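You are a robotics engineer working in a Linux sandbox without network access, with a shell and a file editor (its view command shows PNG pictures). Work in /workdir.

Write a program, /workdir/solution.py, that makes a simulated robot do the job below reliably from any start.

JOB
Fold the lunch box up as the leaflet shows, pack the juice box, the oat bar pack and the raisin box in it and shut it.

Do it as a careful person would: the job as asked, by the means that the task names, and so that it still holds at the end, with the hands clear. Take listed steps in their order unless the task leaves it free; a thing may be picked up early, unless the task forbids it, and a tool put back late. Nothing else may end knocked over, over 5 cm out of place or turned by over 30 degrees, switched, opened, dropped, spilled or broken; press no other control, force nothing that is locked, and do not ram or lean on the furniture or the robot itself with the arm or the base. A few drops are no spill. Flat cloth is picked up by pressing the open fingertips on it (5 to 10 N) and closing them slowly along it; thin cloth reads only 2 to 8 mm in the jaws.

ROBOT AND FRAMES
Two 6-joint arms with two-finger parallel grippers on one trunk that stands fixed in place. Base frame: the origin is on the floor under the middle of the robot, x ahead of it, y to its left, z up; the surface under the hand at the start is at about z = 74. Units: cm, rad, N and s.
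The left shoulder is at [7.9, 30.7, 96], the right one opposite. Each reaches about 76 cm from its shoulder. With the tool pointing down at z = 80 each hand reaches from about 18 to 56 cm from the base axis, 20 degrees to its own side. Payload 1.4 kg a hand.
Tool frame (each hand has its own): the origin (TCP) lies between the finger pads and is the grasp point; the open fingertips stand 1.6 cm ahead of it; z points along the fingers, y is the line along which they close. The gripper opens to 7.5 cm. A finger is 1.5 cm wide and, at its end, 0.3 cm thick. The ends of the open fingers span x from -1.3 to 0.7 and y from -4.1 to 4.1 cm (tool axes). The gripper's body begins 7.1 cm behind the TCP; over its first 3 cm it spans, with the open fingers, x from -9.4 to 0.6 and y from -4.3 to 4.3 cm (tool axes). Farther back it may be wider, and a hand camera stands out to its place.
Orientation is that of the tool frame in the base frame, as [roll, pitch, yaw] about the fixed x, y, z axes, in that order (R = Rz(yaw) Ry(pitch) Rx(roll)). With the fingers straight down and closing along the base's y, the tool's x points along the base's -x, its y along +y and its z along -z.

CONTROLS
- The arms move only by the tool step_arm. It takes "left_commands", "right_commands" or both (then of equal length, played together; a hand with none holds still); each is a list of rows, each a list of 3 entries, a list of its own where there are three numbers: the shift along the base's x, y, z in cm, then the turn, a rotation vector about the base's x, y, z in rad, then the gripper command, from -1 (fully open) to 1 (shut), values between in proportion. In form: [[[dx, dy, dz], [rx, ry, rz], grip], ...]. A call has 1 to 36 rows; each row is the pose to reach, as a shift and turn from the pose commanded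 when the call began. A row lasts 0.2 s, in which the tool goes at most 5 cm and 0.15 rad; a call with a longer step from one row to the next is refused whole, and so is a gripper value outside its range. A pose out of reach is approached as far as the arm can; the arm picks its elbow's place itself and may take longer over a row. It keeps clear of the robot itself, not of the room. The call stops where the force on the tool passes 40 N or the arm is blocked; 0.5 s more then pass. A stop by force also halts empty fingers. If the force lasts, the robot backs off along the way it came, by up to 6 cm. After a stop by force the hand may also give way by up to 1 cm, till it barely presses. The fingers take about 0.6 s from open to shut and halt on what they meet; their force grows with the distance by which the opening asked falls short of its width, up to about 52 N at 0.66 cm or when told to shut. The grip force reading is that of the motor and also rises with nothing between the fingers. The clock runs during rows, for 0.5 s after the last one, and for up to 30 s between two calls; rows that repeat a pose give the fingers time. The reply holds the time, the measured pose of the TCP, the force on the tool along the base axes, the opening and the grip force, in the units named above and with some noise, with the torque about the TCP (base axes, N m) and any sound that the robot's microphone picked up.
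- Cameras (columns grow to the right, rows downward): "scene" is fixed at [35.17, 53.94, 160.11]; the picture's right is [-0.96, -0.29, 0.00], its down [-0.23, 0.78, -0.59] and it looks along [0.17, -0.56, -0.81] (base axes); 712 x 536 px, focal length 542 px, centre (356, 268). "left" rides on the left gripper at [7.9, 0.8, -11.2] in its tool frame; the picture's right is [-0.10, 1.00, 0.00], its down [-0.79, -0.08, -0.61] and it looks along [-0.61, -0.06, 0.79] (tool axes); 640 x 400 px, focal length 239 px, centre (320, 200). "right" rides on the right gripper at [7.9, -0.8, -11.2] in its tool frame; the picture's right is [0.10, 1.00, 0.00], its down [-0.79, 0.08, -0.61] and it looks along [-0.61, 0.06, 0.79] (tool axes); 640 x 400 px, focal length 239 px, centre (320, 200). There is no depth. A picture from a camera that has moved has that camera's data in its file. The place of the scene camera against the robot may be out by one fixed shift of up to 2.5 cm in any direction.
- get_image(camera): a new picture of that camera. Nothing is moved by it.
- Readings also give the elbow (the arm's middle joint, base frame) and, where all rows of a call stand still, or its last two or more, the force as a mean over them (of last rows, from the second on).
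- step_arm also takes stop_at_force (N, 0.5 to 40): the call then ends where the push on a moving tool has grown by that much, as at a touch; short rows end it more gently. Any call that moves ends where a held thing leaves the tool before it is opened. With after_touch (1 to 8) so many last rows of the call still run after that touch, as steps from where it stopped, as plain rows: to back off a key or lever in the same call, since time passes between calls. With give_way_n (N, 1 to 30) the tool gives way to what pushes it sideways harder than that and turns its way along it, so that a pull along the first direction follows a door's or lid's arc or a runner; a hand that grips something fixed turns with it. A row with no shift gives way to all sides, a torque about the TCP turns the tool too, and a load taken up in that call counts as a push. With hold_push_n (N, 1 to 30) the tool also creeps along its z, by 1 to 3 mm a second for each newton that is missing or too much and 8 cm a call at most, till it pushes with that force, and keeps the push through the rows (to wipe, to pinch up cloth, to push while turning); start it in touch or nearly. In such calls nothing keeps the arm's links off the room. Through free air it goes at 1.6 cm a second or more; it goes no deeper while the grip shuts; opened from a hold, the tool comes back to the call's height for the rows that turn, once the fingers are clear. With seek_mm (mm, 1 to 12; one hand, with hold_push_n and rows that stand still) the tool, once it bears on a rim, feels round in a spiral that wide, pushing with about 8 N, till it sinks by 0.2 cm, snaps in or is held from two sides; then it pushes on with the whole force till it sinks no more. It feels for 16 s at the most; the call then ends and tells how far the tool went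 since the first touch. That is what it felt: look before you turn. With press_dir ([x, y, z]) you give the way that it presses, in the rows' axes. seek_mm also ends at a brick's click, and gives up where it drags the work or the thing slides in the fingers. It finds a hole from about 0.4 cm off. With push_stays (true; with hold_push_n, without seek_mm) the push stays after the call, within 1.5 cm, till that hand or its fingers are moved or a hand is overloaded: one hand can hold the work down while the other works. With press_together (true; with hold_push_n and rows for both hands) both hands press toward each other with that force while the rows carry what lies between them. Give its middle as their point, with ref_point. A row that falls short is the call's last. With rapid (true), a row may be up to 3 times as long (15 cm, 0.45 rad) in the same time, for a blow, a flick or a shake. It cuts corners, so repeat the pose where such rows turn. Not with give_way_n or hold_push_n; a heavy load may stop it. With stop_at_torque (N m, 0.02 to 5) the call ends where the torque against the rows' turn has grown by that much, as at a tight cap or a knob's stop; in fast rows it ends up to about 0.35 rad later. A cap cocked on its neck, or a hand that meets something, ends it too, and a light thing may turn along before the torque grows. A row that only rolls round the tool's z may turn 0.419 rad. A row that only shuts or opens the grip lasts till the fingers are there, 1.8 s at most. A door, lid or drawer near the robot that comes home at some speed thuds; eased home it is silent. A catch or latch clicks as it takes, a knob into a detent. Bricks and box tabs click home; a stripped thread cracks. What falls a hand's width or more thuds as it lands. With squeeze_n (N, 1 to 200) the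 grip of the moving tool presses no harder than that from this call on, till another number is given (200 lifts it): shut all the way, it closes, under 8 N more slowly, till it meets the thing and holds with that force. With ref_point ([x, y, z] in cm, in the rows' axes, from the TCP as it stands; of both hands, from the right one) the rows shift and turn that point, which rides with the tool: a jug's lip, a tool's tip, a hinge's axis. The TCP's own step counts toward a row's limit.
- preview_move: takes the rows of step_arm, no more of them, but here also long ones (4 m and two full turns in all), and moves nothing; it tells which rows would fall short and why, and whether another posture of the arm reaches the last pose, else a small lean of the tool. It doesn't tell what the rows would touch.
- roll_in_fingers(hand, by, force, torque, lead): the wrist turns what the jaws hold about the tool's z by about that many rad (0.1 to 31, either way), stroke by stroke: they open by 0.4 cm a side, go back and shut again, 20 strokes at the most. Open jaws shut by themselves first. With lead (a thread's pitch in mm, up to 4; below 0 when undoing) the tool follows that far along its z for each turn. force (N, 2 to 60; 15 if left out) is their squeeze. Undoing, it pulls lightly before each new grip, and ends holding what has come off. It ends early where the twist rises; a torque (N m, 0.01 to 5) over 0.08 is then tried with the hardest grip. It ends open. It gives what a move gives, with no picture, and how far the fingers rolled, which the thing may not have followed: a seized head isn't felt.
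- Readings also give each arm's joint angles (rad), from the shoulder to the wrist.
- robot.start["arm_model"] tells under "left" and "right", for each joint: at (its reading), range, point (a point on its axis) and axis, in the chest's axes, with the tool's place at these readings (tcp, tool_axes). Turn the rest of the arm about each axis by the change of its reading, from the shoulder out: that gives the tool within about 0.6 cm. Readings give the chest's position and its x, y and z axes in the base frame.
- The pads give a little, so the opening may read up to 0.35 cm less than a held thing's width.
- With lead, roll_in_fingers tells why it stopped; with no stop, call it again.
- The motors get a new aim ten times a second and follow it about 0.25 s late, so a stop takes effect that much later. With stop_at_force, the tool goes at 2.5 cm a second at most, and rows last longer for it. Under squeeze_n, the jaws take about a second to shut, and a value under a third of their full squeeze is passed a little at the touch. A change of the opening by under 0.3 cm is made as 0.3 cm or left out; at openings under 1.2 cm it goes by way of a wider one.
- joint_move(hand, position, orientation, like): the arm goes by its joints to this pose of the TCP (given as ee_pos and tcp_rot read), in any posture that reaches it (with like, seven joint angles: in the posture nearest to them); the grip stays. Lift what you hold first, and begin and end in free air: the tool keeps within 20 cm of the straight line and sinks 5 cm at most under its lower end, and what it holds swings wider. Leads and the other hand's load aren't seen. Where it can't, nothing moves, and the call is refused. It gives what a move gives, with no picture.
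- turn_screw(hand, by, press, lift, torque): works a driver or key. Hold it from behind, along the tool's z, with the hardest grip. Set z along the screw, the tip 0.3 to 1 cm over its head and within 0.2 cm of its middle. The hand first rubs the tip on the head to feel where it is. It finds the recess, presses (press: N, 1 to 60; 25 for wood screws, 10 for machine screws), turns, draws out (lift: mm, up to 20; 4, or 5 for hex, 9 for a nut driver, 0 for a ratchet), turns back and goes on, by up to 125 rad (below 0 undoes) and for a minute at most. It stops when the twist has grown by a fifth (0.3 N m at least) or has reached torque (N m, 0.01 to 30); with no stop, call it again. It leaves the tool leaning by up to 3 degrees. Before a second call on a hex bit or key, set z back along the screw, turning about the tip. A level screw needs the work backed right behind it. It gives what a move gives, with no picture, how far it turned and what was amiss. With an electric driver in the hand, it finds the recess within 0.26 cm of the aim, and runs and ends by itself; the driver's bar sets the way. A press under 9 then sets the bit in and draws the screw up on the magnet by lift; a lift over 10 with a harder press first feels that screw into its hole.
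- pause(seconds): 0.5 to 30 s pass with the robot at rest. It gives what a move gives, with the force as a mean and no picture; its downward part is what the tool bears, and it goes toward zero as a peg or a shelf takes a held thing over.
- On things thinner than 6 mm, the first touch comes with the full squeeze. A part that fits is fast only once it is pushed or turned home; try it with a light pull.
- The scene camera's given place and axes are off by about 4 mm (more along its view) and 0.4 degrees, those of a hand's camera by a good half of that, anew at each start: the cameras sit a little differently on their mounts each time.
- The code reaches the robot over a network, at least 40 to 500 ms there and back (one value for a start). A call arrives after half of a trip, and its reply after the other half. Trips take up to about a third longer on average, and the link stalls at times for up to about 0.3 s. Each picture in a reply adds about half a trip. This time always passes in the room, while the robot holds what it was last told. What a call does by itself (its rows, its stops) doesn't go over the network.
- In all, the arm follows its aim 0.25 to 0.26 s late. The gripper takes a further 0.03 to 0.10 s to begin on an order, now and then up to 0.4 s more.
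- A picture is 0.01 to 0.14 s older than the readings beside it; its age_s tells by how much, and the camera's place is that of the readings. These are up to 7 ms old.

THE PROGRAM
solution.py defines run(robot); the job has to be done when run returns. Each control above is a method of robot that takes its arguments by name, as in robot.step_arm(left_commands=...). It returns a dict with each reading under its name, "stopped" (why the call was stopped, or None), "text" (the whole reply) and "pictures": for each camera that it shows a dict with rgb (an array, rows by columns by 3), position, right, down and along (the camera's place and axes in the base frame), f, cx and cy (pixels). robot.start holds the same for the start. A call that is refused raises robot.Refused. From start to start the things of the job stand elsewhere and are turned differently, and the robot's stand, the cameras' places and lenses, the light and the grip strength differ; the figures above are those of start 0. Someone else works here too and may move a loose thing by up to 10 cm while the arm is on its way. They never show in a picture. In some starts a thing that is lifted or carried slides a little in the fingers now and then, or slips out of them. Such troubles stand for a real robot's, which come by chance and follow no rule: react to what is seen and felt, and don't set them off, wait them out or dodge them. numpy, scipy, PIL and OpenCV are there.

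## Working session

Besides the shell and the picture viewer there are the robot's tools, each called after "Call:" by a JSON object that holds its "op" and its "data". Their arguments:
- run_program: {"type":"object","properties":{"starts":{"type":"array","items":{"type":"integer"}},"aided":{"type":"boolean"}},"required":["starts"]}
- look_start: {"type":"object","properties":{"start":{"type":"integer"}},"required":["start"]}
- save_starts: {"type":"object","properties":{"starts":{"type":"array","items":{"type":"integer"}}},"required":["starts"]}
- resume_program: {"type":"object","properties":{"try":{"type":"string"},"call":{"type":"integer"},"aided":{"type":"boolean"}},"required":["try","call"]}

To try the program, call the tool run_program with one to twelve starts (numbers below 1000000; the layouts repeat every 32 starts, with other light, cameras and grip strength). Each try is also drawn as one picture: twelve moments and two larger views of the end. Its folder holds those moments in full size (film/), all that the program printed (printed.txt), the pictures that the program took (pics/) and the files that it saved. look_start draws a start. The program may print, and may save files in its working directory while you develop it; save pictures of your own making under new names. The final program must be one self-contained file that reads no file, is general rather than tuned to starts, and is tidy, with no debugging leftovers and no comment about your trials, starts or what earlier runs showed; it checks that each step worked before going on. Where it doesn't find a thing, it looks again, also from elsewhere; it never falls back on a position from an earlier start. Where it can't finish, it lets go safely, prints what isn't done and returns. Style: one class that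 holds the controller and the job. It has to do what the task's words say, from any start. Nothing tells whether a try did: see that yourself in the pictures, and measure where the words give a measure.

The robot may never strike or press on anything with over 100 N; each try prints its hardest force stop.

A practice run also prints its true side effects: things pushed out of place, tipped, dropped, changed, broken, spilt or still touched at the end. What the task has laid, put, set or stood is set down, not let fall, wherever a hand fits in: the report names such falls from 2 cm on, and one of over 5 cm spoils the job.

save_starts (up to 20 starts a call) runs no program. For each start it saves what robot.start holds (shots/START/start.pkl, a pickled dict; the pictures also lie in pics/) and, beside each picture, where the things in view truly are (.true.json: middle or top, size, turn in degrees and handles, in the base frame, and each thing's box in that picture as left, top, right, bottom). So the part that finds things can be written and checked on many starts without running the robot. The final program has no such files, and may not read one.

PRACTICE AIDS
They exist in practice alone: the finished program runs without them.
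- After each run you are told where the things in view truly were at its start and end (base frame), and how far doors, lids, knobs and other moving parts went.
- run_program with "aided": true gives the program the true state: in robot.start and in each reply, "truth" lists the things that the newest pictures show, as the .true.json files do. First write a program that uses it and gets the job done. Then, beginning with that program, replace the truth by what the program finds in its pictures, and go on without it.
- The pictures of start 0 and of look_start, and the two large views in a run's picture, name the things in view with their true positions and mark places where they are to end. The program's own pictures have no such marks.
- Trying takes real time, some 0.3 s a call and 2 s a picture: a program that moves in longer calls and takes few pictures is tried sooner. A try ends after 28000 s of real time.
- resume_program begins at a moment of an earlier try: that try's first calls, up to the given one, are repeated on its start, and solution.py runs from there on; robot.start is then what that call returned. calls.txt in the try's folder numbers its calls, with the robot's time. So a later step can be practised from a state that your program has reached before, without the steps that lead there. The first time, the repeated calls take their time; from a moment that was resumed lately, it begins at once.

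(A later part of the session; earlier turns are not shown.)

```bash
cd /workdir; wc -l src/*.py; cat mk; cat src/a_geom.py
```

```text
  323 src/a_geom.py
  182 src/b_vis.py
  342 src/c_core.py
   84 src/d_job.py
  474 src/e_fold.py
  151 src/f_pack.py
   69 src/g_steps.py
    4 src/y_run.py
   80 src/z_dev.py
 1709 total
#!/bin/bash
# mk name: solution.py = src parts + dev hooks + dev/name.py ; mk final: without hooks
cd /workdir
if [ "$1" = final ]; then cat src/[a-y]_*.py > solution.py; else cat src/[a-x]_*.py src/z_dev.py dev/$1.py > solution.py; fi
python3 -m py_compile solution.py
"""Fold the lunch box, pack the three snacks in it and shut it.

Lengths are in cm. The box frame has its origin in the middle of the box's floor,
u across the blank, v towards the lid and w up. The hands' readings are off by
several degrees, so one Kalman filter estimates the arms' errors, the box's place
and its crease angles from pictures, and all moves are given in true coordinates.
"""
import re
from collections import namedtuple
from contextlib import suppress
from functools import partial
from itertools import product

import cv2
import numpy as np
from scipy.ndimage import median_filter
from scipy.optimize import least_squares
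from scipy.spatial.distance import cdist
from scipy.spatial.transform import Rotation

TABLE = 74.0
UP = np.array([0.0, 0.0, 1.0])
HANDS = ("left", "right")

# ---------------------------------------------------------------- arms

SIGN = {"left": 1, "right": -1}
OTHER = {"left": "right", "right": "left"}
JOINT_LOW = np.array([-2.583, -1.536, 0.035, -1.536, 0.035, -2.059])
JOINT_HIGH = np.array([3.019, 2.059, 3.054, 1.536, 3.107, 2.059])
STIFFNESS = np.array([8000, 8000, 8000, 1000, 1000, 1000])  # N cm / rad
FRICTION_LAG = np.radians([0.2, 0.3, 0.2, 0.18, 0.2, 0.2])
UPPER_ARM, FOREARM, FOREARM_BEND = 26.4, np.hypot(24.5, 6.0), np.arctan2(6.0, 24.5)
FLANGE = np.array([[0.0, 0, 1], [0, 1, 0], [-1, 0, 0]])
TIP = np.array([-0.1, 0.0, 1.6])  # the end of the fingers in the tool frame
OPEN = 7.5
MOST_GIVE = 11.0  # an arm that trails its command by much more counts as blocked
SLIDE_PRESS = 5.0
UNDERCUT = 6.0

NO_PUSH = np.zeros(3)

# Where the tip is to be, the tool's axes, the opening asked for and the force that the tip exerts.
# The tip is the point of the hand that lies at `offset` (tool frame) from the middle of the fingers' ends.
Aim = namedtuple("Aim", "tip axes opening push offset", defaults=(0.0, NO_PUSH, np.zeros(3)))
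ACROSS = np.array([0.0, 1.0, 0.0])  # the line along which the fingers close


def raised(aim, height):
    return aim._replace(tip=aim.tip + height * UP)


def turn(axis, angle):
    c, s = np.cos(angle), np.sin(angle)
    i, j = (axis + 1) % 3, (axis + 2) % 3
    matrix = np.eye(3)
    matrix[i, i], matrix[i, j], matrix[j, i], matrix[j, j] = c, -s, s, c
    return matrix


def matrix_of(rotvec):
    return Rotation.from_rotvec(rotvec).as_matrix()


def rotvec_of(matrix):
    return Rotation.from_matrix(matrix).as_rotvec()


def heading(degrees):
    return np.array([np.cos(np.radians(degrees)), np.sin(np.radians(degrees)), 0.0])


def bearing(vector):
    return np.degrees(np.arctan2(vector[1], vector[0]))


def wrap(degrees, period=360):
    return (degrees + period / 2) % period - period / 2


def shoulder(hand):
    return np.array([6.0, 30.0 * SIGN[hand], 96.0])


def leaning(towards, lean):
    return matrix_of(np.cross(heading(towards), UP) * np.radians(lean))


def tool_axes(facing, towards=0.0, lean=0.0):
    """The hand's camera looks along the bearing `facing`; the fingers point down, leaning `towards`."""
    return leaning(towards, lean) @ turn(2, np.radians(facing)) @ np.diag([-1.0, 1, -1])


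def chain(hand, q):
    """The places of the shoulder, the elbow, the two wrist joints and the TCP, and the tool's axes."""
    s = SIGN[hand]
    axes = turn(2, -s * q[0])
    places = [shoulder(hand) + 2 * axes[:, 0]]
    for angle, link in ((q[1], (0, 0, UPPER_ARM)), (q[2] - np.pi / 2, (24.5, 0, 6)), (q[3], (7.4, 0, 0))):
        axes = axes @ turn(1, angle)
        places.append(places[-1] + axes @ link)
    axes = axes @ turn(2, s * (q[4] - np.pi / 2)) @ turn(0, -s * q[5])
    return places + [places[-1] + axes @ (16.63, 0, -4.4)], axes @ FLANGE


def forward(hand, q):
    places, axes = chain(hand, q)
    return places[-1], axes


def fingertip(place, axes, offset=0.0):
    return place + axes @ (TIP + offset)


def tcp_of(aim):
    return aim.tip - fingertip(0, aim.axes, aim.offset)


def inverse(hand, place, axes):
    """The joint angles for a pose of the TCP, and how many cm of reach are to spare."""
    s = SIGN[hand]
    wrist = place - axes @ (4.4, 0, 16.63) - shoulder(hand)
    swing = np.arctan2(wrist[1], wrist[0])
    local = turn(2, -swing) @ axes @ FLANGE.T
    pitch, yaw = np.arctan2(-local[2, 0], local[0, 0]), np.arcsin(np.clip(local[1, 0], -1, 1))
    rest = (turn(1, pitch) @ turn(2, yaw)).T @ local
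    out, up = np.hypot(*wrist[:2]) - 2 - 7.4 * np.cos(pitch), wrist[2] + 7.4 * np.sin(pitch)
    spare = UPPER_ARM + FOREARM - np.hypot(out, up)
    span = UPPER_ARM + FOREARM - max(spare, 0.05)
    lift = np.arccos(np.clip((UPPER_ARM**2 + span**2 - FOREARM**2) / (2 * UPPER_ARM * span), -1, 1))
    elbow = np.arccos(np.clip((UPPER_ARM**2 + FOREARM**2 - span**2) / (2 * UPPER_ARM * FOREARM), -1, 1))
    q1, q2 = np.pi / 2 - np.arctan2(up, out) - lift, np.pi - elbow + FOREARM_BEND
    roll = np.arctan2(rest[2, 1], rest[1, 1])
    return np.array([-s * swing, q1, q2, pitch - q1 - q2 + np.pi / 2, np.pi / 2 + s * yaw, -s * roll]), spare


def clear_of_trunk(hand, place, axes):
    """Whether the hand and its camera keep off the shoulder and the plate that it stands on."""
    camera, body, wrist = place + np.array([(8.2, 0, -12), (-4.4, 0, -8), (-4.4, 0, -16.6)]) @ axes.T
    from_plate = [np.linalg.norm(np.maximum(0, (p[0] - 17, abs(p[1]) - 42.6, abs(p[2] - 82.1) - 4.6))) for p in (camera, body, place)]
    from_shoulder = np.linalg.norm(camera - shoulder(hand)), np.linalg.norm((wrist - shoulder(hand))[:2])
    return (np.r_[from_plate, from_shoulder] > (2.4, 7.7, 2.4, 10.2, 14.8)).all()


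# The gripper as spheres (x, y, z, radius in the tool frame); a finger's y counts from its pad.
FINGER = np.array([(x, 0.6 * r, 1.6 - h, r) for h, flare, r in ((0.4, -0.6, 0.4), (2, -2.3, 0.5), (4, -4.2, 0.8), (6, -8.4, 1.2)) for x in np.linspace(0, flare, 1 + int(h))])
PALM = np.array(
    [(x, y, -8, 1.6) for x in (-8, -4.4, -1) for y in (-3, 0, 3)] + [(-4.4, 0, z, 3.3) for z in (-11.5, -14.5)] + [(x, 0, -12, 1.6) for x in (1, 3.5, 6)] + [(8.2, 0, -12, 2.2)]
)


def spheres(hand, aim):
    """The hand and the forearm as spheres; those of the arm include the margin that the robot keeps."""
    gripper = np.vstack([PALM] + [(FINGER + (0, aim.opening / 2, 0, 0)) * (1, s, 1, 1) for s in (-1, 1)])
    gripper[:, :3] = gripper[:, :3] @ aim.axes.T + tcp_of(aim)
    _, elbow, bend, wrist, _ = chain(hand, inverse(hand, tcp_of(aim), aim.axes)[0])[0]
    across = np.cross(wrist - bend, np.cross(UP, wrist - shoulder(hand)))
    motor = wrist + np.outer((-3, 0, 3.6), across / np.linalg.norm(across))
    return np.vstack([gripper, np.c_[np.vstack([motor, np.linspace(elbow, bend, 7)]), np.full(10, 5.5)]])


def gap_between(a, b):
    return (cdist(a[:, :3], b[:, :3]) - a[:, 3:] - b[:, 3]).min()


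def behind(balls, points, eye):
    """Which points are hidden from `eye` by one of the spheres."""
    balls = balls[np.linalg.norm(balls[:, :3] - eye, axis=1) > balls[:, 3] + 4]
    rays, centres = points - eye, balls[:, :3] - eye
    part = np.clip(rays @ centres.T / (rays**2).sum(1)[:, None], 0, 1)
    return (np.linalg.norm(part[..., None] * rays[:, None] - centres, axis=2) < balls[:, 3] + 0.2).any(1)


def jacobian(function, x, step=1e-4):
    at = function(x)
    return np.array([(function(x + d) - at) / step for d in np.eye(len(x)) * step]).T


def give(hand, joints, aim):
    """How far the soft joints yield under the aim's push."""
    if not aim.push.any():
        return np.zeros(6)
    slope = jacobian(lambda q: fingertip(*forward(hand, q), aim.offset), joints)
    yielded = aim.push @ slope / STIFFNESS
    return yielded * min(1, MOST_GIVE / np.linalg.norm(slope @ yielded))


# ---------------------------------------------------------------- the blank

Panel = namedtuple("Panel", "parent hinge outward outline")
PANELS = []


def add_panel(parent, hinge, outward, outline, su=1, sv=1):
    flip = np.array([su, sv], float)
    PANELS.append(Panel(parent, hinge * flip, outward * flip, outline * flip))
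    return len(PANELS) - 1


def symmetric(*half):
    return list(half) + [(-u, v) for u, v in half[::-1]]


FLOOR = add_panel(None, (0, 0), (0, 1), symmetric((8.6, -6.7), (8.6, 6.7)))
SIDE = {s: add_panel(FLOOR, (8.6, 0), (1, 0), [(8.6, -6.47), (14.8, -6.47), (14.8, 6.47), (8.6, 6.47)], s) for s in (-1, 1)}
EAR = {
    (s, t): add_panel(SIDE[s], (0, 6.47), (0, 1), [(8.8, 6.47), (14.68, 6.47), (14.68, 10.45), (13.7, 12.4), (8.8, 12.4)], s, t)
    for s in (-1, 1)
    for t in (-1, 1)
}
FRONT = add_panel(FLOOR, (0, -6.7), (0, -1), symmetric((8.6, -12.92), (8.6, -6.7)))
RIM = add_panel(FRONT, (0, -12.92), (0, -1), symmetric((8.4, -13.39), (8.4, -12.92)))
INNER = add_panel(RIM, (0, -13.39), (0, -1), symmetric((8.14, -19.52), (8.38, -13.39)))
BACK = add_panel(FLOOR, (0, 6.7), (0, 1), symmetric((8.6, 6.7), (8.6, 12.91)))
LID = add_panel(BACK, (0, 12.91), (0, 1), symmetric((8.25, 12.91), (8.25, 25.61)))
WING_OUTLINE = [(8.25, 13.3), (9.4, 13.6), (11.01, 15), (12.48, 17), (13.77, 19.7), (13.77, 23.2), (8.25, 25.3)]
WING = {s: add_panel(LID, (8.25, 0), (1, 0), WING_OUTLINE, s) for s in (-1, 1)}
FLAP = add_panel(LID, (0, 25.61), (0, 1), symmetric((7.88, 25.61), (6.65, 31.2)))

MIDDLE = 5.5  # v of the middle of the flat blank

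# Where the box is laid (x, y, turn) for each part of the work, so that both hands have room.
FOR_SIDES, FOR_FRONT, FOR_LID, FOR_WINGS = (37.5, 16, -15), (38.5, 5, 0), (38.5, 0, 0), (36.5, 0, -9)

# How the left hand raises a panel: its length, where along the hinge it is caught and carried, the hand's facing and
# lean, the spots for the other hand, how far, hard and long it is bent, the least angle at rest, and the box's place.
Fold = namedtuple("Fold", "panel length catch_at carry_at posture holds farthest force wait least place")
FAR_SIDE = Fold(SIDE[1], 6.2, 0, -1.5, (90, -90, 15), list(product((0, -2, -4), (0, -1))), 152, 5, 15, 79, FOR_SIDES)
NEAR_SIDE = FAR_SIDE._replace(panel=SIDE[-1], holds=list(product((0, 2, 4), (0, -1))))
FAR_WING = Fold(WING[1], 5.52, 21.4, 21.4, (-90, -90, 20), list(product((-4, -2, 0), (17, 20))), 157, 2.2, 1, 83, FOR_WINGS)
NEAR_WING = FAR_WING._replace(panel=WING[-1], carry_at=22, posture=(90, -90, 15), holds=list(product((4, 2, 0), (17, 20))))
LID_FLAP = Fold(FLAP, 5.59, -2, -2, (0, -80, 22), list(product((-3, 0, 3), (14, 16))), 120, 2.2, 1, 55, FOR_WINGS)

# Rolling the inner wall over: the front wall's angle, the roll, the outer finger's place (v, w) and the push.
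ROLL = [(78, 70, (-9.3, 4), 1), (82, 85, (-8.7, 3.5), 2), (85, 100, (-8.2, 3.3), 2), (87, 115, (-8, 3.2), 2), (88, 130, (-7.6, 2.8), 2), (89, 145, (-7.3, 2.5), 2), (90, 160, (-7, 2.2), 1)]


def panel_frames(angles):
    """For each panel the turn and shift that carry it from the flat blank to its folded place."""
    turns, shifts = np.tile(np.eye(3), (len(PANELS), 1, 1)), np.tile([0, 0, 0.08], (len(PANELS), 1))
    for i, (parent, hinge, (a, b), _) in enumerate(PANELS[1:], 1):
        cross, angle, hinge = np.array([[0, 0, -a], [0, 0, -b], [a, b, 0]]), np.radians(angles[i]), np.append(hinge, 0)
        fold = np.eye(3) + np.sin(angle) * cross + (1 - np.cos(angle)) * cross @ cross
        turns[i], shifts[i] = turns[parent] @ fold, shifts[parent] + turns[parent] @ (hinge - fold @ hinge)
    return turns, shifts


def sample_outlines(spacing=0.6):
    """Points on the panels' edges (panel, is a crease, u, v, along, inward), and each panel's bounding lines."""
    samples, bounds = [], []
    for i, panel in enumerate(PANELS):
        lines = []
        for a, b in zip(panel.outline, np.roll(panel.outline, -1, 0)):
            length = np.linalg.norm(b - a)
            along = (b - a) / length
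            inward = np.array([-along[1], along[0]])
            inward *= np.sign(inward @ (panel.outline.mean(0) - a))
            lines.append([*inward, -inward @ a])
            creases = [k for k, p in enumerate(PANELS) if k and i in (k, p.parent) and np.abs((np.array([a, b]) - p.hinge) @ p.outward).max() < 0.01]
            count = max(1, int(length / spacing))
            if creases in ([], [i]):
                samples += [[i, len(creases), *(a + (b - a) * (k + 0.5) / count), *along, *inward] for k in range(count)]
        bounds.append(np.array(lines))
    samples += [[FLOOR, 0, s * u, -6.25, 1, 0, 0, 0] for s in (-1, 1) for u in np.arange(3.2, 6.4, 0.4)]  # the tabs' slots
    return np.array(samples), bounds


SAMPLES, PANEL_BOUNDS = sample_outlines()
SAMPLE_PANEL = SAMPLES[:, 0].astype(int)


def folded_samples(angles):
    turns, shifts = panel_frames(angles)
    plane = turns[SAMPLE_PANEL][:, :, :2]
    return np.einsum("nij,nj->ni", plane, SAMPLES[:, 2:4]) + shifts[SAMPLE_PANEL], np.einsum("nij,nj->ni", plane, SAMPLES[:, 4:6])


def in_sight(angles, points, eye):
    """Which samples show as an edge from `eye`: not on a flat crease and not behind another panel."""
    shown = (SAMPLES[:, 1] == 0) | (np.abs(angles[SAMPLE_PANEL]) > 30)
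    distance = np.linalg.norm(points - eye, axis=1)
    for i, (axes, shift, bounds) in enumerate(zip(*panel_frames(angles), PANEL_BOUNDS)):
        e, p = (eye - shift) @ axes, (points - shift) @ axes
        part = e[2] / (e[2] - p[:, 2] + 1e-9)
        hit = e[:2] + part[:, None] * (p[:, :2] - e[:2])
        inside = (hit @ bounds[:, :2].T + bounds[:, 2]).min(1) > -0.03
        shown &= ~(inside & (part > 0) & ((1 - part) * distance > 0.35) & (SAMPLE_PANEL != i))
    return shown


def gap_to_card(balls, angles):
    """The least distance from spheres (box frame) to the panels that stand off the table."""
    gaps = [np.inf]
    for axes, shift, bounds, panel in zip(*panel_frames(angles), PANEL_BOUNDS, PANELS):
        if (panel.outline @ axes[2, :2] + shift[2]).max() > 1:
            p = (balls[:, :3] - shift) @ axes
            beyond = np.maximum(0, -(p[:, :2] @ bounds[:, :2].T + bounds[:, 2]).min(1))
            gaps.append((np.hypot(beyond, p[:, 2]) - balls[:, 3]).min())
    return min(gaps)


# ---------------------------------------------------------------- the snacks

# A pack's length, width and height, its colour as ranges of warmth and greenness, and its way into the box:
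# where it is lowered and where it is then left (u, v), with the hand rolled away from the nearest wall.
Pack = namedtuple("Pack", "name size warmth greenness lowered left roll")
PACKS = (
    Pack("juice box", (8.5, 4.2, 3.0), (-0.3, 0.55), (0.3, 2), (3.3, -0.4), (4.4, -0.4), 6),
    Pack("oat bar pack", (10.5, 3.2, 1.8), (0.74, 3), (0.16, 2), (-1.6, 0.7), (0.3, 0.3), 0),
    Pack("raisin box", (6.0, 4.0, 2.0), (-0.5, 0.5), (-2, -0.13), (-4.6, -0.8), (-4.3, -0.8), -7),
)
PACKS_ROW = -30.0  # the y at which packs wait during the folding
PACK_SQUEEZE = 14.0
PACKING_LEANS = (20, 15, 25, 10, 30)
ANY_LEAN = PACKING_LEANS + (0, 35, 40, -10, -20)


def block(pack, place, steps=2):
    """A grid of points that fills a pack lying at `place` (x, y, turn in degrees)."""
    grid = np.array(list(product(np.linspace(-0.5, 0.5, steps), (-0.5, 0.5), (0, 1))))
    return grid * pack.size @ turn(2, np.radians(place[2])).T + (*place[:2], TABLE)
```

```bash
cd /workdir; cat src/b_vis.py
```

```text
# ---------------------------------------------------------------- pictures

# A picture with its camera's place, axes (right, down, along), focal length and centre.
View = namedtuple("View", "rgb eye axes focal centre")
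TABLE_WARMTH, TABLE_GREENNESS = -0.2, 0.05


def project(view, points):
    local = (points - view.eye) @ view.axes
    return local[..., :2] / np.maximum(local[..., 2:], 1.0) * view.focal + view.centre


def read_at(image, pixels):
    pixels = pixels.astype(np.float32)
    return cv2.remap(image, pixels[..., 0], pixels[..., 1], cv2.INTER_LINEAR)


def blur(image, sigma):
    return cv2.GaussianBlur(image.astype(np.float32), (0, 0), sigma)


def grow(mask, size):
    return cv2.dilate(mask.astype(np.uint8), np.ones((size, size))) > 0


def tints(rgb, sigma):
    """Warmth (red against blue), greenness and lightness, all as logarithms."""
    red, green, blue = np.log(blur(rgb, sigma) + 10).transpose(2, 0, 1)
    return red - blue, green - (red + blue) / 2, (red + green + blue) / 3


def white_balance(rgb):
    """The gains that give the table, the bluest large thing in a picture, a standard colour."""
    warmth, greenness, light = tints(rgb, 3)
    lit = light > np.log(60)
    table = lit & (warmth < np.percentile(warmth[lit], 3) + 0.08)
    warm, green = TABLE_WARMTH - np.median(warmth[table]), TABLE_GREENNESS - np.median(greenness[table])
    return np.exp([warm / 2, green, -warm / 2]).astype(np.float32)


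def search_box(view, angles, xs, ys, yaws):
    """The pose, out of a grid, at which the most free edges have card inside and table outside; and that share."""
    warmth = tints(view.rgb, 1.5)[0]
    card = np.clip((warmth - 0.25) / 0.15, 0, 1) - np.clip((0.02 - warmth) / 0.1, 0, 1)
    free = np.flatnonzero(SAMPLES[:, 1] == 0)[::3]
    points, inward = folded_samples(angles)[0][free], (panel_frames(angles)[0][SAMPLE_PANEL[free]][:, :, :2] @ SAMPLES[free, 6:8, None])[..., 0]
    places = np.array([(x, y, TABLE) for x in xs for y in ys])
    scores = []
    for yaw in yaws:
        inside, outside = (read_at(card, project(view, places[:, None] + (points + d * inward) @ turn(2, np.radians(yaw)).T)) for d in (1.5, -1.5))
        scores.append((inside - outside + np.minimum(inside, 0)).mean(1) / 2)
    k, i = np.unravel_index(np.argmax(scores), np.shape(scores))
    return np.append(places[i, :2], yaws[k]), scores[k][i]


def edge_maps(rgb):
    """Edge direction (as a doubled angle), edge strength, how far to trust it, and where the grippers are not."""
    warmth, _, light = tints(rgb, 0.7)
    tensor = 0
    for channel in (light, 0.6 * warmth):
        gx, gy = cv2.Scharr(channel, -1, 1, 0) / 32, cv2.Scharr(channel, -1, 0, 1) / 32
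        tensor = tensor + np.dstack([gx * gx - gy * gy, 2 * gx * gy])
    tensor = blur(tensor, 1.0)
    energy = np.linalg.norm(tensor, axis=2) + 1e-12
    gripper = (light < np.log(85)) & (np.abs(blur(warmth, 1.5) - 0.05) < 0.16)
    clear = ~grow(~grow(~gripper, 5), 9)
    trust = energy / (energy + 0.025**2) * clear * grow(blur(warmth, 1.0) > 0.27, 7)
    return tensor / energy[..., None], np.sqrt(energy), trust.astype(np.float32), clear.astype(np.float32)


Fit = namedtuple("Fit", "change information matched expected")


def fit_box(view, angles, cov, hands):
    """Fit the folded outline to a picture taken from `view` (box frame); the spheres `hands` hide parts of it.

    The unknowns, with the prior `cov`, are the camera's turn and shift and the change of each crease.
    Returns them with their information matrix, and each panel's matched and expected edge points.
    """
    direction, strength, trust, clear = edge_maps(view.rgb)
    rng, prior = np.random.default_rng(0), np.linalg.inv(cov)

    def edges(x):
        moved = view._replace(eye=view.eye + x[3:6], axes=matrix_of(x[:3]) @ view.axes)
        points, along = folded_samples(angles + x[6:])
        pixels = project(moved, points)
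        return pixels, project(moved, points + 0.3 * along) - pixels, points

    def linearise(x):
        pixels, along, points = edges(x)
        length = np.linalg.norm(along, axis=1)
        keep = in_sight(angles + x[6:], points, view.eye + x[3:6]) & ~behind(hands, points, view.eye) & (length > 0.25)
        keep &= ((pixels > 2) & (pixels < np.array(trust.shape[::-1]) - 3)).all(1)
        normal = (along[keep] / length[keep, None])[:, ::-1] * [1, -1]
        slope = jacobian(lambda y: (edges(y)[0][keep] * normal).sum(1), x, 1e-3)
        doubled = np.c_[normal[:, 0] ** 2 - normal[:, 1] ** 2, 2 * normal[:, 0] * normal[:, 1]]
        return pixels[keep], normal, doubled[:, None], slope, keep

    x, spread = np.zeros(len(cov)), cov
    for sigma in (7, 5, 4, 3, 2):  # coarse: sample the unknowns on ever sharper edge maps
        pixels, normal, doubled, slope, keep = linearise(x)
        if len(pixels) < 20:
            return None
        across = pixels[:, None] + np.arange(-60, 61)[:, None] * normal[:, None]
        profile = (read_at(blur(direction * trust[..., None], sigma) * sigma / 2, across) * doubled).sum(2)
        mean = np.zeros(len(x))
        for _ in range(3):
            tries = mean + rng.standard_normal((1500, len(x))) @ np.linalg.cholesky(spread).T
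            score = profile[np.arange(len(pixels)), np.clip(np.rint(tries @ slope.T).astype(int) + 60, 0, 120)].sum(1)
            best = tries[np.argsort(((x + tries) @ prior * (x + tries)).sum(1) - score)[:100]]
            mean, spread = best[:30].mean(0), 0.8 * np.cov(best.T) + 0.25 * spread
        x = x + mean
    offsets = np.arange(-8, 8.1, 0.5)
    for reach in (5, 4, 3, 2.5, 2, 2):  # fine: robust least squares on the nearest edges
        pixels, normal, doubled, slope, keep = linearise(x)
        if len(pixels) < 20:
            return None
        across = pixels[:, None] + offsets[:, None] * normal[:, None]
        edge, aligned = read_at(strength, across), np.clip((read_at(direction, across) * doubled).sum(2), 0, 1)
        peak = (edge >= np.roll(edge, 1, 1)) & (edge > np.roll(edge, -1, 1)) & (np.abs(offsets) < 8)
        score = read_at(trust, across) * aligned**3 * peak * np.exp(-0.5 * (offsets / reach) ** 2)
        rows, k = np.arange(len(pixels)), score.argmax(1)
        before, at, after = edge[rows, k - 1], edge[rows, k], edge[rows, k + 1]
        miss = offsets[k] + 0.25 * np.clip((before - after) / np.minimum(before - 2 * at + after, -1e-9), -1, 1)
        step = np.zeros(len(x))
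        for _ in range(4):
            weight = score[rows, k] / (1 + (2.5 * (miss - slope @ step) / reach) ** 2) / 2.5**2
            information = slope.T @ (slope * weight[:, None])
            step = np.linalg.solve(information + prior, slope.T @ (weight * miss) - prior @ x)
        x = x + step
    matched = (score[rows, k] > 0.3) & (np.abs(miss - slope @ step) < 1.6)
    expected = matched | ((read_at(clear, pixels[None])[0] > 0.5) & (SAMPLES[keep, 1] == 0))
    fit_box.debug = (edges(x)[0][keep], matched, expected)
    return Fit(x, information, *(np.bincount(SAMPLE_PANEL[keep], m, len(PANELS)) for m in (matched, expected)))


def on_plane(view, pixels, height):
    """Where the rays through `pixels` meet a level plane; far off for those that don't."""
    rays = np.c_[(pixels - view.centre) / view.focal, np.ones(len(pixels))] @ view.axes.T
    return view.eye + rays * (height - view.eye[2]) / np.minimum(rays[:, 2:], -0.05)


# A pack's place (x, y, turn) and by how many cm its outline misses that of its colour in the picture.
Sighting = namedtuple("Sighting", "place miss")
CLEAR_VIEW = 0.6


def fit_pack(view, pack):
    """The sighting of a pack in a picture; None if it doesn't show."""
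    warmth, greenness, _ = tints(view.rgb, 0.9)
    coloured = cv2.inRange(np.dstack([warmth, greenness]), *zip(pack.warmth, pack.greenness))
    pixels = np.argwhere(grow(~grow(coloured == 0, 2), 2))[:, ::-1]
    points = on_plane(view, pixels, TABLE + pack.size[2] / 2)
    near = (np.abs(points[:, :2] - (50, -5)) < (36, 52)).all(1)
    pixels, points = pixels[near], points[near]
    if len(pixels) < 25:
        return None
    some = points[:: 1 + len(points) // 300]
    middle = some[(cdist(some, some) < pack.size[0] / 2).sum(1).argmax()]
    mine = np.linalg.norm(points - middle, axis=1) < pack.size[0] / 2 + 5
    middle = points[mine].mean(0)
    directions = np.array([heading(angle)[:2] for angle in range(0, 360, 10)]).T
    reach, scale = (pixels[mine] @ directions).max(0) + 0.5, (middle - view.eye) @ view.axes[:, 2] / view.focal

    def miss(place):
        return scale * ((project(view, block(pack, place)) @ directions).max(0) - reach)

    fit = min((least_squares(miss, [*middle[:2], yaw], x_scale=(1, 1, 15)) for yaw in (1, 46, 91, 136)), key=lambda fit: fit.cost)
    return Sighting(fit.x, np.sqrt(np.mean(fit.fun**2)))


MAP_X, MAP_Y = np.arange(5.0, 90), np.arange(-60.0, 70)
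MAP = np.dstack([*np.meshgrid(MAP_X, MAP_Y, indexing="ij"), np.full((len(MAP_X), len(MAP_Y)), TABLE)])


def bare_table(view):
    """Which cells of the map show the table's colour in a picture."""
    warmth, greenness, _ = tints(view.rgb, 1.5)
    blue = (warmth < TABLE_WARMTH + 0.09) & (np.abs(greenness - TABLE_GREENNESS) < 0.08)
    return (read_at(np.float32(~grow(~blue, 3)), project(view, MAP)) > 0.5) & ((MAP - view.eye) @ view.axes[:, 2] > 5)
```

```bash
cd /workdir; cat src/c_core.py src/d_job.py
```

```text
# ---------------------------------------------------------------- the filter's state

SPREADS = []


def add_state(*spreads):
    SPREADS.extend(spreads)
    return np.arange(len(SPREADS) - len(spreads), len(SPREADS))


BOX = add_state(2.0, 2.0, 4.0)  # x, y and the turn in degrees
CREASES = add_state(*[0.3] * len(PANELS))  # degrees
OFFSETS = {h: add_state(*np.radians([0.5, 0.7, 0.7, 3.5, 1.5, 2.5])) for h in HANDS}  # true joints less their readings
SHIFT = {h: add_state(0.4, 0.3, 0.6) for h in HANDS}
LOCAL = {h: add_state(0.007, 0.007, 0.007, 0.15, 0.15, 0.15) for h in HANDS}  # what holds only near one posture
MOUNT = {h: add_state(0.004, 0.004, 0.004, 0.2, 0.2, 0.2) for h in HANDS}  # a camera's turn and shift
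MOUNT["scene"] = add_state(0.006, 0.006, 0.006, 1.2, 1.2, 1.2)
SPREADS = np.array(SPREADS)


class Failed(Exception):
    """A step could not be done."""


class GaveUp(Exception):
    """A step failed again and again."""


class LunchBoxJob:
    carrying = None
    sounds = ""

    def __init__(self, robot):
        self.robot = robot
        self.reading = robot.start
        self.state, self.cov = np.zeros(len(SPREADS)), np.diag(SPREADS**2)
        self.aim, self.sent, self.joints, self.lag, self.camera_in_tool, self.pictured_at = {}, {}, {}, {}, {}, {}
        self.bare, self.packs = np.zeros(MAP.shape[:2], bool), {}
        self.gains = {camera: white_balance(picture["rgb"]) for camera, picture in robot.start["pictures"].items()}
        for hand in HANDS:
            self.take_over(hand, OPEN)
            place, axes = self.sent[hand]
            view = self.view_of(robot.start["pictures"][hand])
            self.camera_in_tool[hand] = (view.eye - place) @ axes, axes.T @ view.axes
            self.pictured_at[hand] = self.joints[hand]

    # ------------------------------------------------------------ moving

    def true_pose(self, hand, joints, state):
        place, axes = forward(hand, joints + state[OFFSETS[hand]])
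        return place + self.hand_shift(hand, state), matrix_of(state[LOCAL[hand][:3]]) @ axes

    @staticmethod
    def hand_shift(hand, state):
        """A wrist offset barely moves the TCP with the arm straight ahead, hence the term in x."""
        return state[SHIFT[hand]] + state[LOCAL[hand][3:]] + (27 * state[OFFSETS[hand][3]], 0, -0.45)

    def joints_for(self, hand, aim):
        place = tcp_of(aim) - self.hand_shift(hand, self.state)
        joints, spare = inverse(hand, place, matrix_of(-self.state[LOCAL[hand][:3]]) @ aim.axes)
        return joints - self.state[OFFSETS[hand]], spare

    def can_reach(self, hand, aim):
        joints, spare = self.joints_for(hand, aim)
        in_range = (joints > JOINT_LOW + 0.04).all() and (joints < JOINT_HIGH - 0.04).all()
        return spare > 1.0 and in_range and clear_of_trunk(hand, *forward(hand, joints))

    def read_pose(self, hand):
        return np.array(self.reading[hand + "_ee_pos"]), Rotation.from_euler("xyz", self.reading[hand + "_tcp_rot"]).as_matrix()

    def where(self, hand, offset=0.0):
        """Where the tip truly is, and the tool's axes."""
        place, axes = self.true_pose(hand, inverse(hand, *self.read_pose(hand))[0], self.state)
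        return fingertip(place, axes, offset), axes

    def take_over(self, hand, opening):
        """Go on from where the hand has come to rest."""
        self.sent[hand] = self.read_pose(hand)
        self.joints[hand], self.lag[hand] = inverse(hand, *self.sent[hand])[0], np.zeros(6)
        self.aim[hand] = Aim(*self.where(hand), opening)

    def between(self, hand, start, end, count):
        """Aims on the straight line to `end`; the tool turns as the joints would turn it."""
        a, b = (inverse(hand, tcp_of(aim), aim.axes)[0] for aim in (start, end))
        aims = []
        for part in np.arange(1, count) / count:
            mixed = Aim(*(p + (q - p) * part for p, q in zip(start, end)))
            aims.append(mixed._replace(axes=forward(hand, a + (b - a) * part)[1]))
        return aims + [end]

    def rows_needed(self, hand, start, end, speed):
        axes = [start.axes] + [aim.axes for aim in self.between(hand, start, end, 4)]
        swing = 4 * max(np.linalg.norm(rotvec_of(b @ a.T)) for a, b in zip(axes, axes[1:]))
        needs = np.linalg.norm(tcp_of(end) - tcp_of(start)) / speed, swing / 0.12, abs(end.opening - start.opening) / 2.5, np.linalg.norm(end.push - start.push) / (3 * min(speed, 2))
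        return max(1, int(np.ceil(max(needs))))

    def command_for(self, hand, aim):
        """The pose to send: past the aim by the joints' friction, and by their give under the wanted push."""
        joints = self.joints_for(hand, aim)[0]
        self.lag[hand] = np.clip(self.lag[hand] + joints - self.joints[hand], -FRICTION_LAG, FRICTION_LAG)
        self.joints[hand] = joints
        return forward(hand, np.clip(joints + give(hand, joints, aim) + self.lag[hand], JOINT_LOW, JOINT_HIGH))

    def claimed(self, hand, aims):
        """The spheres of an arm at these aims: where it truly is, and where it is told to be."""
        true, told = [], []
        for aim in aims:
            joints = self.joints_for(hand, aim)[0]
            place, axes = forward(hand, joints + give(hand, joints, aim))
            true.append(spheres(hand, aim))
            told.append(spheres(hand, Aim(fingertip(place, axes), axes, aim.opening)))
        return np.vstack(true), np.vstack(told)

    def move(self, paths, speed=3.5, rest=0, **options):
        """Take each hand through its list of aims, the hands in step, at `speed` cm a row."""
        aims = {hand: [self.aim[hand]] for hand in paths}
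        for k in range(max(map(len, paths.values()))):
            ends = {hand: path[min(k, len(path) - 1)] for hand, path in paths.items()}
            count = max(self.rows_needed(hand, aims[hand][-1], end, speed) for hand, end in ends.items())
            for hand, end in ends.items():
                aims[hand] += self.between(hand, aims[hand][-1], end, count)
        rows = [dict(zip(aims, row)) for row in zip(*aims.values())][1:]
        rows = [{hand: (*self.command_for(hand, aim), aim) for hand, aim in row.items()} for row in rows + rows[-1:] * rest]
        while rows:
            rows = self.short_steps(rows)
            rows = rows[self.send(rows[:36], options) :]

    def short_steps(self, rows):
        """The rows of poses, with more put in wherever a step is longer than the robot allows."""
        result, last = [], self.sent
        for row in rows:
            steps = {h: (row[h][0] - last[h][0], rotvec_of(row[h][1] @ last[h][1].T)) for h in row}
            count = int(max(max(np.linalg.norm(shift) / 4.9, np.linalg.norm(spin) / 0.148) for shift, spin in steps.values())) + 1
            for part in np.arange(1, count + 1) / count:
                result.append({h: (last[h][0] + part * shift, matrix_of(part * spin) @ last[h][1], row[h][2]) for h, (shift, spin) in steps.items()})
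            last = row
        return result

    def send(self, rows, options):
        """Play the rows and tell how many were done. Card that springs from between the fingers is no reason to stop."""
        calls = {}
        for hand in rows[0]:
            origin, origin_axes = self.sent[hand]
            calls[hand + "_commands"] = [
                [(place - origin).tolist(), rotvec_of(axes @ origin_axes.T).tolist(), float(1 - 2 * aim.opening / OPEN)]
                for place, axes, aim in (row[hand] for row in rows)
            ]
        self.reading = self.robot.step_arm(**calls, **options)
        self.sounds += self.reading.get("heard", "")
        stopped = self.reading["stopped"]
        trouble = stopped or next((key for key in self.reading if "out of reach" in key), "")
        row = re.search(r"row (\d+)", trouble)
        done = min(len(rows), int(row.group(1))) if row else len(rows)
        for hand, (place, axes, aim) in rows[done - 1].items():
            self.sent[hand], self.aim[hand] = (place, axes), aim
        idle = {hand: [aim] for hand, aim in self.aim.items() if hand not in rows[0] and aim.push.any()}
        for hand in HANDS if stopped else rows[0] if trouble else ():
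            self.take_over(hand, self.aim[hand].opening)
        if trouble and (self.carrying or "left the tool" not in trouble):
            raise Failed(trouble)
        if stopped and idle:  # a stop also ends the other hand's push
            self.move(idle, speed=2)
        return done

    def wait(self, seconds):
        for part in np.diff(np.r_[np.arange(0, seconds, 30), seconds]):
            self.reading = self.robot.pause(seconds=float(max(part, 0.5)))

    def route(self, hand, end, height):
        """The aims that take a hand up to `height` above the table, across and down to `end`."""
        start = self.aim[hand]._replace(push=NO_PUSH)
        over = [aim._replace(tip=np.append(aim.tip[:2], max(aim.tip[2], TABLE + height)), push=NO_PUSH) for aim in (start, end)]
        return [start, *over, end]

    # ------------------------------------------------------------ the box's frame

    @property
    def angles(self):
        return self.state[CREASES]

    def at(self, u, v, w=0.0):
        x, y, yaw = self.state[BOX]
        return turn(2, np.radians(yaw)) @ (u, v, w) + (x, y, TABLE)

    def in_box_frame(self, point):
        return (point - self.at(0, 0)) @ turn(2, np.radians(self.state[BOX[2]]))

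    def outline(self):
        return folded_samples(self.angles)[0] @ turn(2, np.radians(self.state[BOX[2]])).T + self.at(0, 0)

    def balls(self, hand, aim):
        balls = spheres(hand, aim)
        return np.c_[self.in_box_frame(balls[:, :3]), balls[:, 3]]

    def pose(self, hand, spot, facing, towards=0.0, lean=0.0, opening=0.0, push=NO_PUSH):
        """An aim given in the box's frame."""
        yaw = self.state[BOX[2]]
        return self.within_reach(hand, Aim(self.at(*spot), tool_axes(facing + yaw, towards + yaw, lean), opening, turn(2, np.radians(yaw)) @ push))

    def within_reach(self, hand, aim):
        """The aim, with the fingers leaning as far as the arm needs to get there: outward, or off the trunk."""
        for lean, towards in product(range(0, 70, 2), (bearing(aim.tip - shoulder(hand)), 180)):
            leant = aim._replace(axes=leaning(towards, lean) @ aim.axes)
            if self.can_reach(hand, leant):
                return leant
        raise Failed(f"the {hand} hand cannot reach {aim.tip.round(1)}")

    def travel(self, hand, end, height=9, **options):
        """Bring a hand to `end` by the way that keeps clearest of the other arm and the card."""
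        other, routes = self.balls(OTHER[hand], self.aim[OTHER[hand]]), []
        for rise, aside in product((0, -4, 4, 9), (0, 8)):
            start, up, over, _ = self.route(hand, end, height + rise)
            routes.append([start, up, over._replace(tip=over.tip + (0, aside * SIGN[hand], 0)), end])

        def room(route):
            aims = [aim for a, b in zip(route[1:], route[2:]) for aim in self.between(hand, a, b, 8)]
            if not all(self.can_reach(hand, aim) for aim in aims):
                return -np.inf
            balls = np.vstack([self.balls(hand, aim) for aim in aims])
            return min(gap_between(balls, other), gap_to_card(balls, self.angles) + 2.5, 3.5)

        self.move({hand: max(routes, key=room)}, **options)

    # ------------------------------------------------------------ looking

    @staticmethod
    def view_of(picture):
        axes = np.array([picture["right"], picture["down"], picture["along"]], float).T
        u, _, vt = np.linalg.svd(axes)
        return View(picture["rgb"], np.array(picture["position"], float), u @ vt, picture["f"], np.array([picture["cx"], picture["cy"]]) - 0.5)

    def picture(self, camera):
        """A new picture, with its camera where the readings put it."""
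        view = self.view_of(self.robot.get_image(camera=camera)["pictures"][camera])
        view = view._replace(rgb=view.rgb * self.gains[camera])
        if camera in HANDS:
            joints = self.joints_behind(camera, view)
            kept = np.exp(-np.linalg.norm(joints - self.pictured_at[camera]) / 0.7)
            self.pictured_at[camera], local = joints, LOCAL[camera]
            self.state[local] *= kept
            self.cov[local] *= kept
            self.cov[:, local] *= kept
            self.cov[local, local] += (1 - kept**2) * SPREADS[local] ** 2
        return view

    def joints_behind(self, hand, view):
        eye, axes = self.camera_in_tool[hand]
        tool = view.axes @ axes.T
        return inverse(hand, view.eye - tool @ eye, tool)[0]

    def corrected(self, camera, view, state):
        """The view with its camera where it truly is."""
        mount = state[MOUNT[camera]]
        if camera == "scene":
            return view._replace(eye=view.eye + mount[3:], axes=matrix_of(mount[:3]) @ view.axes)
        eye, axes = self.camera_in_tool[camera]
        place, tool = self.true_pose(camera, self.joints_behind(camera, view), state)
        return view._replace(eye=place + tool @ (eye + mount[3:]), axes=tool @ matrix_of(mount[:3]) @ axes)

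    def seen_from_box(self, camera, view, state):
        view, box = self.corrected(camera, view, state), turn(2, np.radians(state[BOX[2]]))
        return view._replace(eye=(view.eye - (*state[BOX[:2]], TABLE)) @ box, axes=box.T @ view.axes)

    def absorb(self, slope, change, information):
        """Update the filter from the fitted `change` of quantities that depend on the state by `slope`."""
        cov = slope @ self.cov @ slope.T
        gain = self.cov @ slope.T @ np.linalg.inv(cov)
        self.state += gain @ change
        self.cov -= gain @ (cov - np.linalg.inv(np.linalg.inv(cov) + information)) @ gain.T
        self.cov = (self.cov + self.cov.T) / 2

    def expect(self, index, value, spread):
        """Forget what is known of some entries of the state in favour of a guess."""
        self.state[index] = value
        self.cov[index], self.cov[:, index] = 0, 0
        self.cov[index, index] = np.square(spread)

    def loosen(self, shift, spin):
        """The box may have slid by about `shift` cm and `spin` degrees."""
        self.cov[BOX, BOX] += np.square([shift, shift, spin])

    def fit_view(self, camera, view):
        """The fit of the box to a picture, how its unknowns depend on the state, and how well it matches (0 to 1)."""
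        seen = self.seen_from_box(camera, view, self.state)

        def unknowns(state):
            other = self.seen_from_box(camera, view, state)
            return np.r_[rotvec_of(other.axes @ seen.axes.T), other.eye, state[CREASES]]

        slope = jacobian(unknowns, self.state)
        cov = slope @ self.cov @ slope.T
        fit = fit_box(seen, self.angles, cov, np.vstack([self.balls(hand, self.aim[hand])[:-10] for hand in HANDS]))
        if fit is None or fit.change @ np.linalg.solve(cov, fit.change) > 45:
            return None, None, 0.0
        return fit, slope, fit.matched.sum() / max(fit.expected.sum(), 50)

    def measure(self, camera, view):
        """Update the filter from a picture. If the box isn't where it was, search round there for it."""
        fit, slope, match = self.fit_view(camera, view)
        if match < 0.75:
            state, cov = self.state.copy(), self.cov.copy()
            grid = [state[i] + np.arange(-span, span + 1, step) for i, span, step in zip(BOX, (14, 14, 44), (2, 2, 4))]
            self.expect(BOX, search_box(self.corrected(camera, view, state), self.angles, *grid)[0], (1.5, 1.5, 3.5))
            anew = self.fit_view(camera, view)
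            if anew[2] > max(match + 0.1, 0.65):
                fit, slope, match = anew
            else:
                self.state, self.cov = state, cov
        if match < 0.6:
            return None
        self.absorb(slope, fit.change, fit.information)
        return fit

    def look(self, camera):
        return self.measure(camera, self.picture(camera))

    def see(self, *cameras):
        """Look at the box with the first of these cameras that makes it out, or else with any other."""
        if not any(self.look(camera) for camera in dict.fromkeys((*cameras, *HANDS, "scene"))):
            raise Failed("the box was lost from sight")

    def find_fingertips(self, hand, views):
        """Calibrate a hand camera's mount on the tips of the open fingers, dark in all of `views`."""
        brightest = np.max([view.rgb.mean(2) for view in views], 0)
        eye, axes = self.camera_in_tool[hand]

        def tips(state):
            mount = state[MOUNT[hand]]
            view = views[0]._replace(eye=eye + mount[3:], axes=matrix_of(mount[:3]) @ axes)
            return project(view, np.array([[0.53, -3.97, 1.6], [0.53, 3.97, 1.6]])).ravel()

        found = []
        for column, row in np.rint(tips(self.state)).astype(int).reshape(2, 2):
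            window = brightest[row - 16 : row + 24, column - 16 : column + 17]
            dark = window < (np.percentile(window, 5) + np.median(window)) / 2
            top = np.argmax(dark.sum(1) >= 2)
            found += [column - 16 + np.nonzero(dark[top : top + 4])[1].mean(), row - 16 + top]
        miss, slope = found - tips(self.state), jacobian(tips, self.state)
        if np.abs(miss).max() < 15:
            cov = slope @ self.cov @ slope.T
            self.absorb(slope, cov @ np.linalg.solve(cov + 0.5 * np.eye(4), miss), 2 * np.eye(4))

    # ------------------------------------------------------------ getting ready

    @staticmethod
    def parked(hand):
        return Aim(np.array([26.0, 42.0 * SIGN[hand], TABLE + 20]), tool_axes(0), OPEN)

    def park(self, *hands):
        away = [hand for hand in hands if np.linalg.norm(self.aim[hand].tip - self.parked(hand).tip) > 1]
        if away:
            self.move({hand: self.route(hand, self.parked(hand), 12) for hand in away})

    def lookout(self, hand, spot, height=13, facing=0):
        """An aim from which a hand's camera sees the table round `spot` (x, y)."""
        reach = np.append(spot[:2], TABLE + height) - shoulder(hand)
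        outward, distance = bearing(reach), np.hypot(*reach[:2])
        tip = shoulder(hand) + reach + heading(outward) * (np.clip(distance - 3, 24, 52) - distance)
        return self.within_reach(hand, Aim(tip, tool_axes(outward + facing, outward, 12), OPEN))

    def find_box(self):
        """Search the whole table for the box: with the fixed camera, then from several places with the hands'."""
        self.park(*HANDS)
        for camera, spot in [("scene", None)] + [(hand, (42, y)) for y in (15, 0, 30) for hand in HANDS]:
            if spot:
                self.travel(camera, self.lookout(camera, spot, 22), 22, rest=3)
            view = self.picture(camera)
            grid = np.arange(24, 66, 2), np.arange(-16, 46, 2), np.arange(-180, 180, 4)
            self.expect(BOX, search_box(self.corrected(camera, view, self.state), self.angles, *grid)[0], (3, 3, 5))
            found = self.measure(camera, view)
            if spot:
                self.park(camera)
            if found:
                return
        raise Failed("the lunch box was not found")

    def calibrate(self, hand):
        """Look at the flat blank from several postures of an arm; returns the pictures."""
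        views, seen = [], 0
        for shift, height, facing in ((0, 17, 0), (4, 11, 65), (-4, 12, -65), (-8, 8, 0)):
            self.move({hand: [self.lookout(hand, self.at(0, 4) + (0, shift, 0), height, facing)]}, rest=3)
            views.append(self.picture(hand))
            seen += bool(self.measure(hand, views[-1]))
        self.find_fingertips(hand, views)
        if seen < 3:
            raise Failed(f"the {hand} hand's camera did not make out the blank")
        return views

    def survey(self):
        """Find the blank, calibrate both arms on it, and chart the table and the packs."""
        self.find_box()
        for hand in HANDS:
            for view in self.calibrate(hand):
                self.chart(hand, view)
            self.move({hand: [self.lookout(hand, (42, 28 * SIGN[hand]), 20)]}, rest=3)
            self.chart(hand, self.picture(hand))
            self.park(hand)
        view = self.picture("scene")
        self.measure("scene", view)
        self.chart("scene", view)
        self.draw_bounds()

    def chart(self, camera, view):
        """Note the bare table and the packs that a picture shows."""
        view = self.corrected(camera, view, self.state)
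        self.bare |= bare_table(view)
        for pack in PACKS:
            sighting = fit_pack(view, pack)
            if sighting and sighting.miss < self.packs.get(pack, Sighting(None, 3)).miss:
                self.packs[pack] = sighting

    def draw_bounds(self):
        """From the chart, find the table's near edge, its right end, and for each y the x at which the leaflet begins."""
        self.edge = MAP_X[np.argmax(self.bare.sum(1) > 12)] - 0.5
        self.right_end = MAP_Y[np.argmax(self.bare[MAP_X < 60].sum(0) > 8)]
        things = [block(pack, place, 6) for pack, (place, _) in self.packs.items()] + [self.outline()]
        free = self.bare.astype(np.uint8)
        for points in things:
            cv2.fillConvexPoly(free, cv2.convexHull(np.int32(np.rint(points[:, 1::-1] - (MAP_Y[0], MAP_X[0])))), 1)
        taken = grow(~grow(free, 5), 5) & (MAP[..., 0] > 46) | (MAP[..., 0] == MAP_X[-1])
        self.foot = median_filter(MAP_X[taken.argmax(0)], 7)

    def room_behind(self, points):
        """How far these points may go along x before one of them meets the leaflet."""
        return (np.interp(points[:, 1], MAP_Y, self.foot) - points[:, 0]).min()
```

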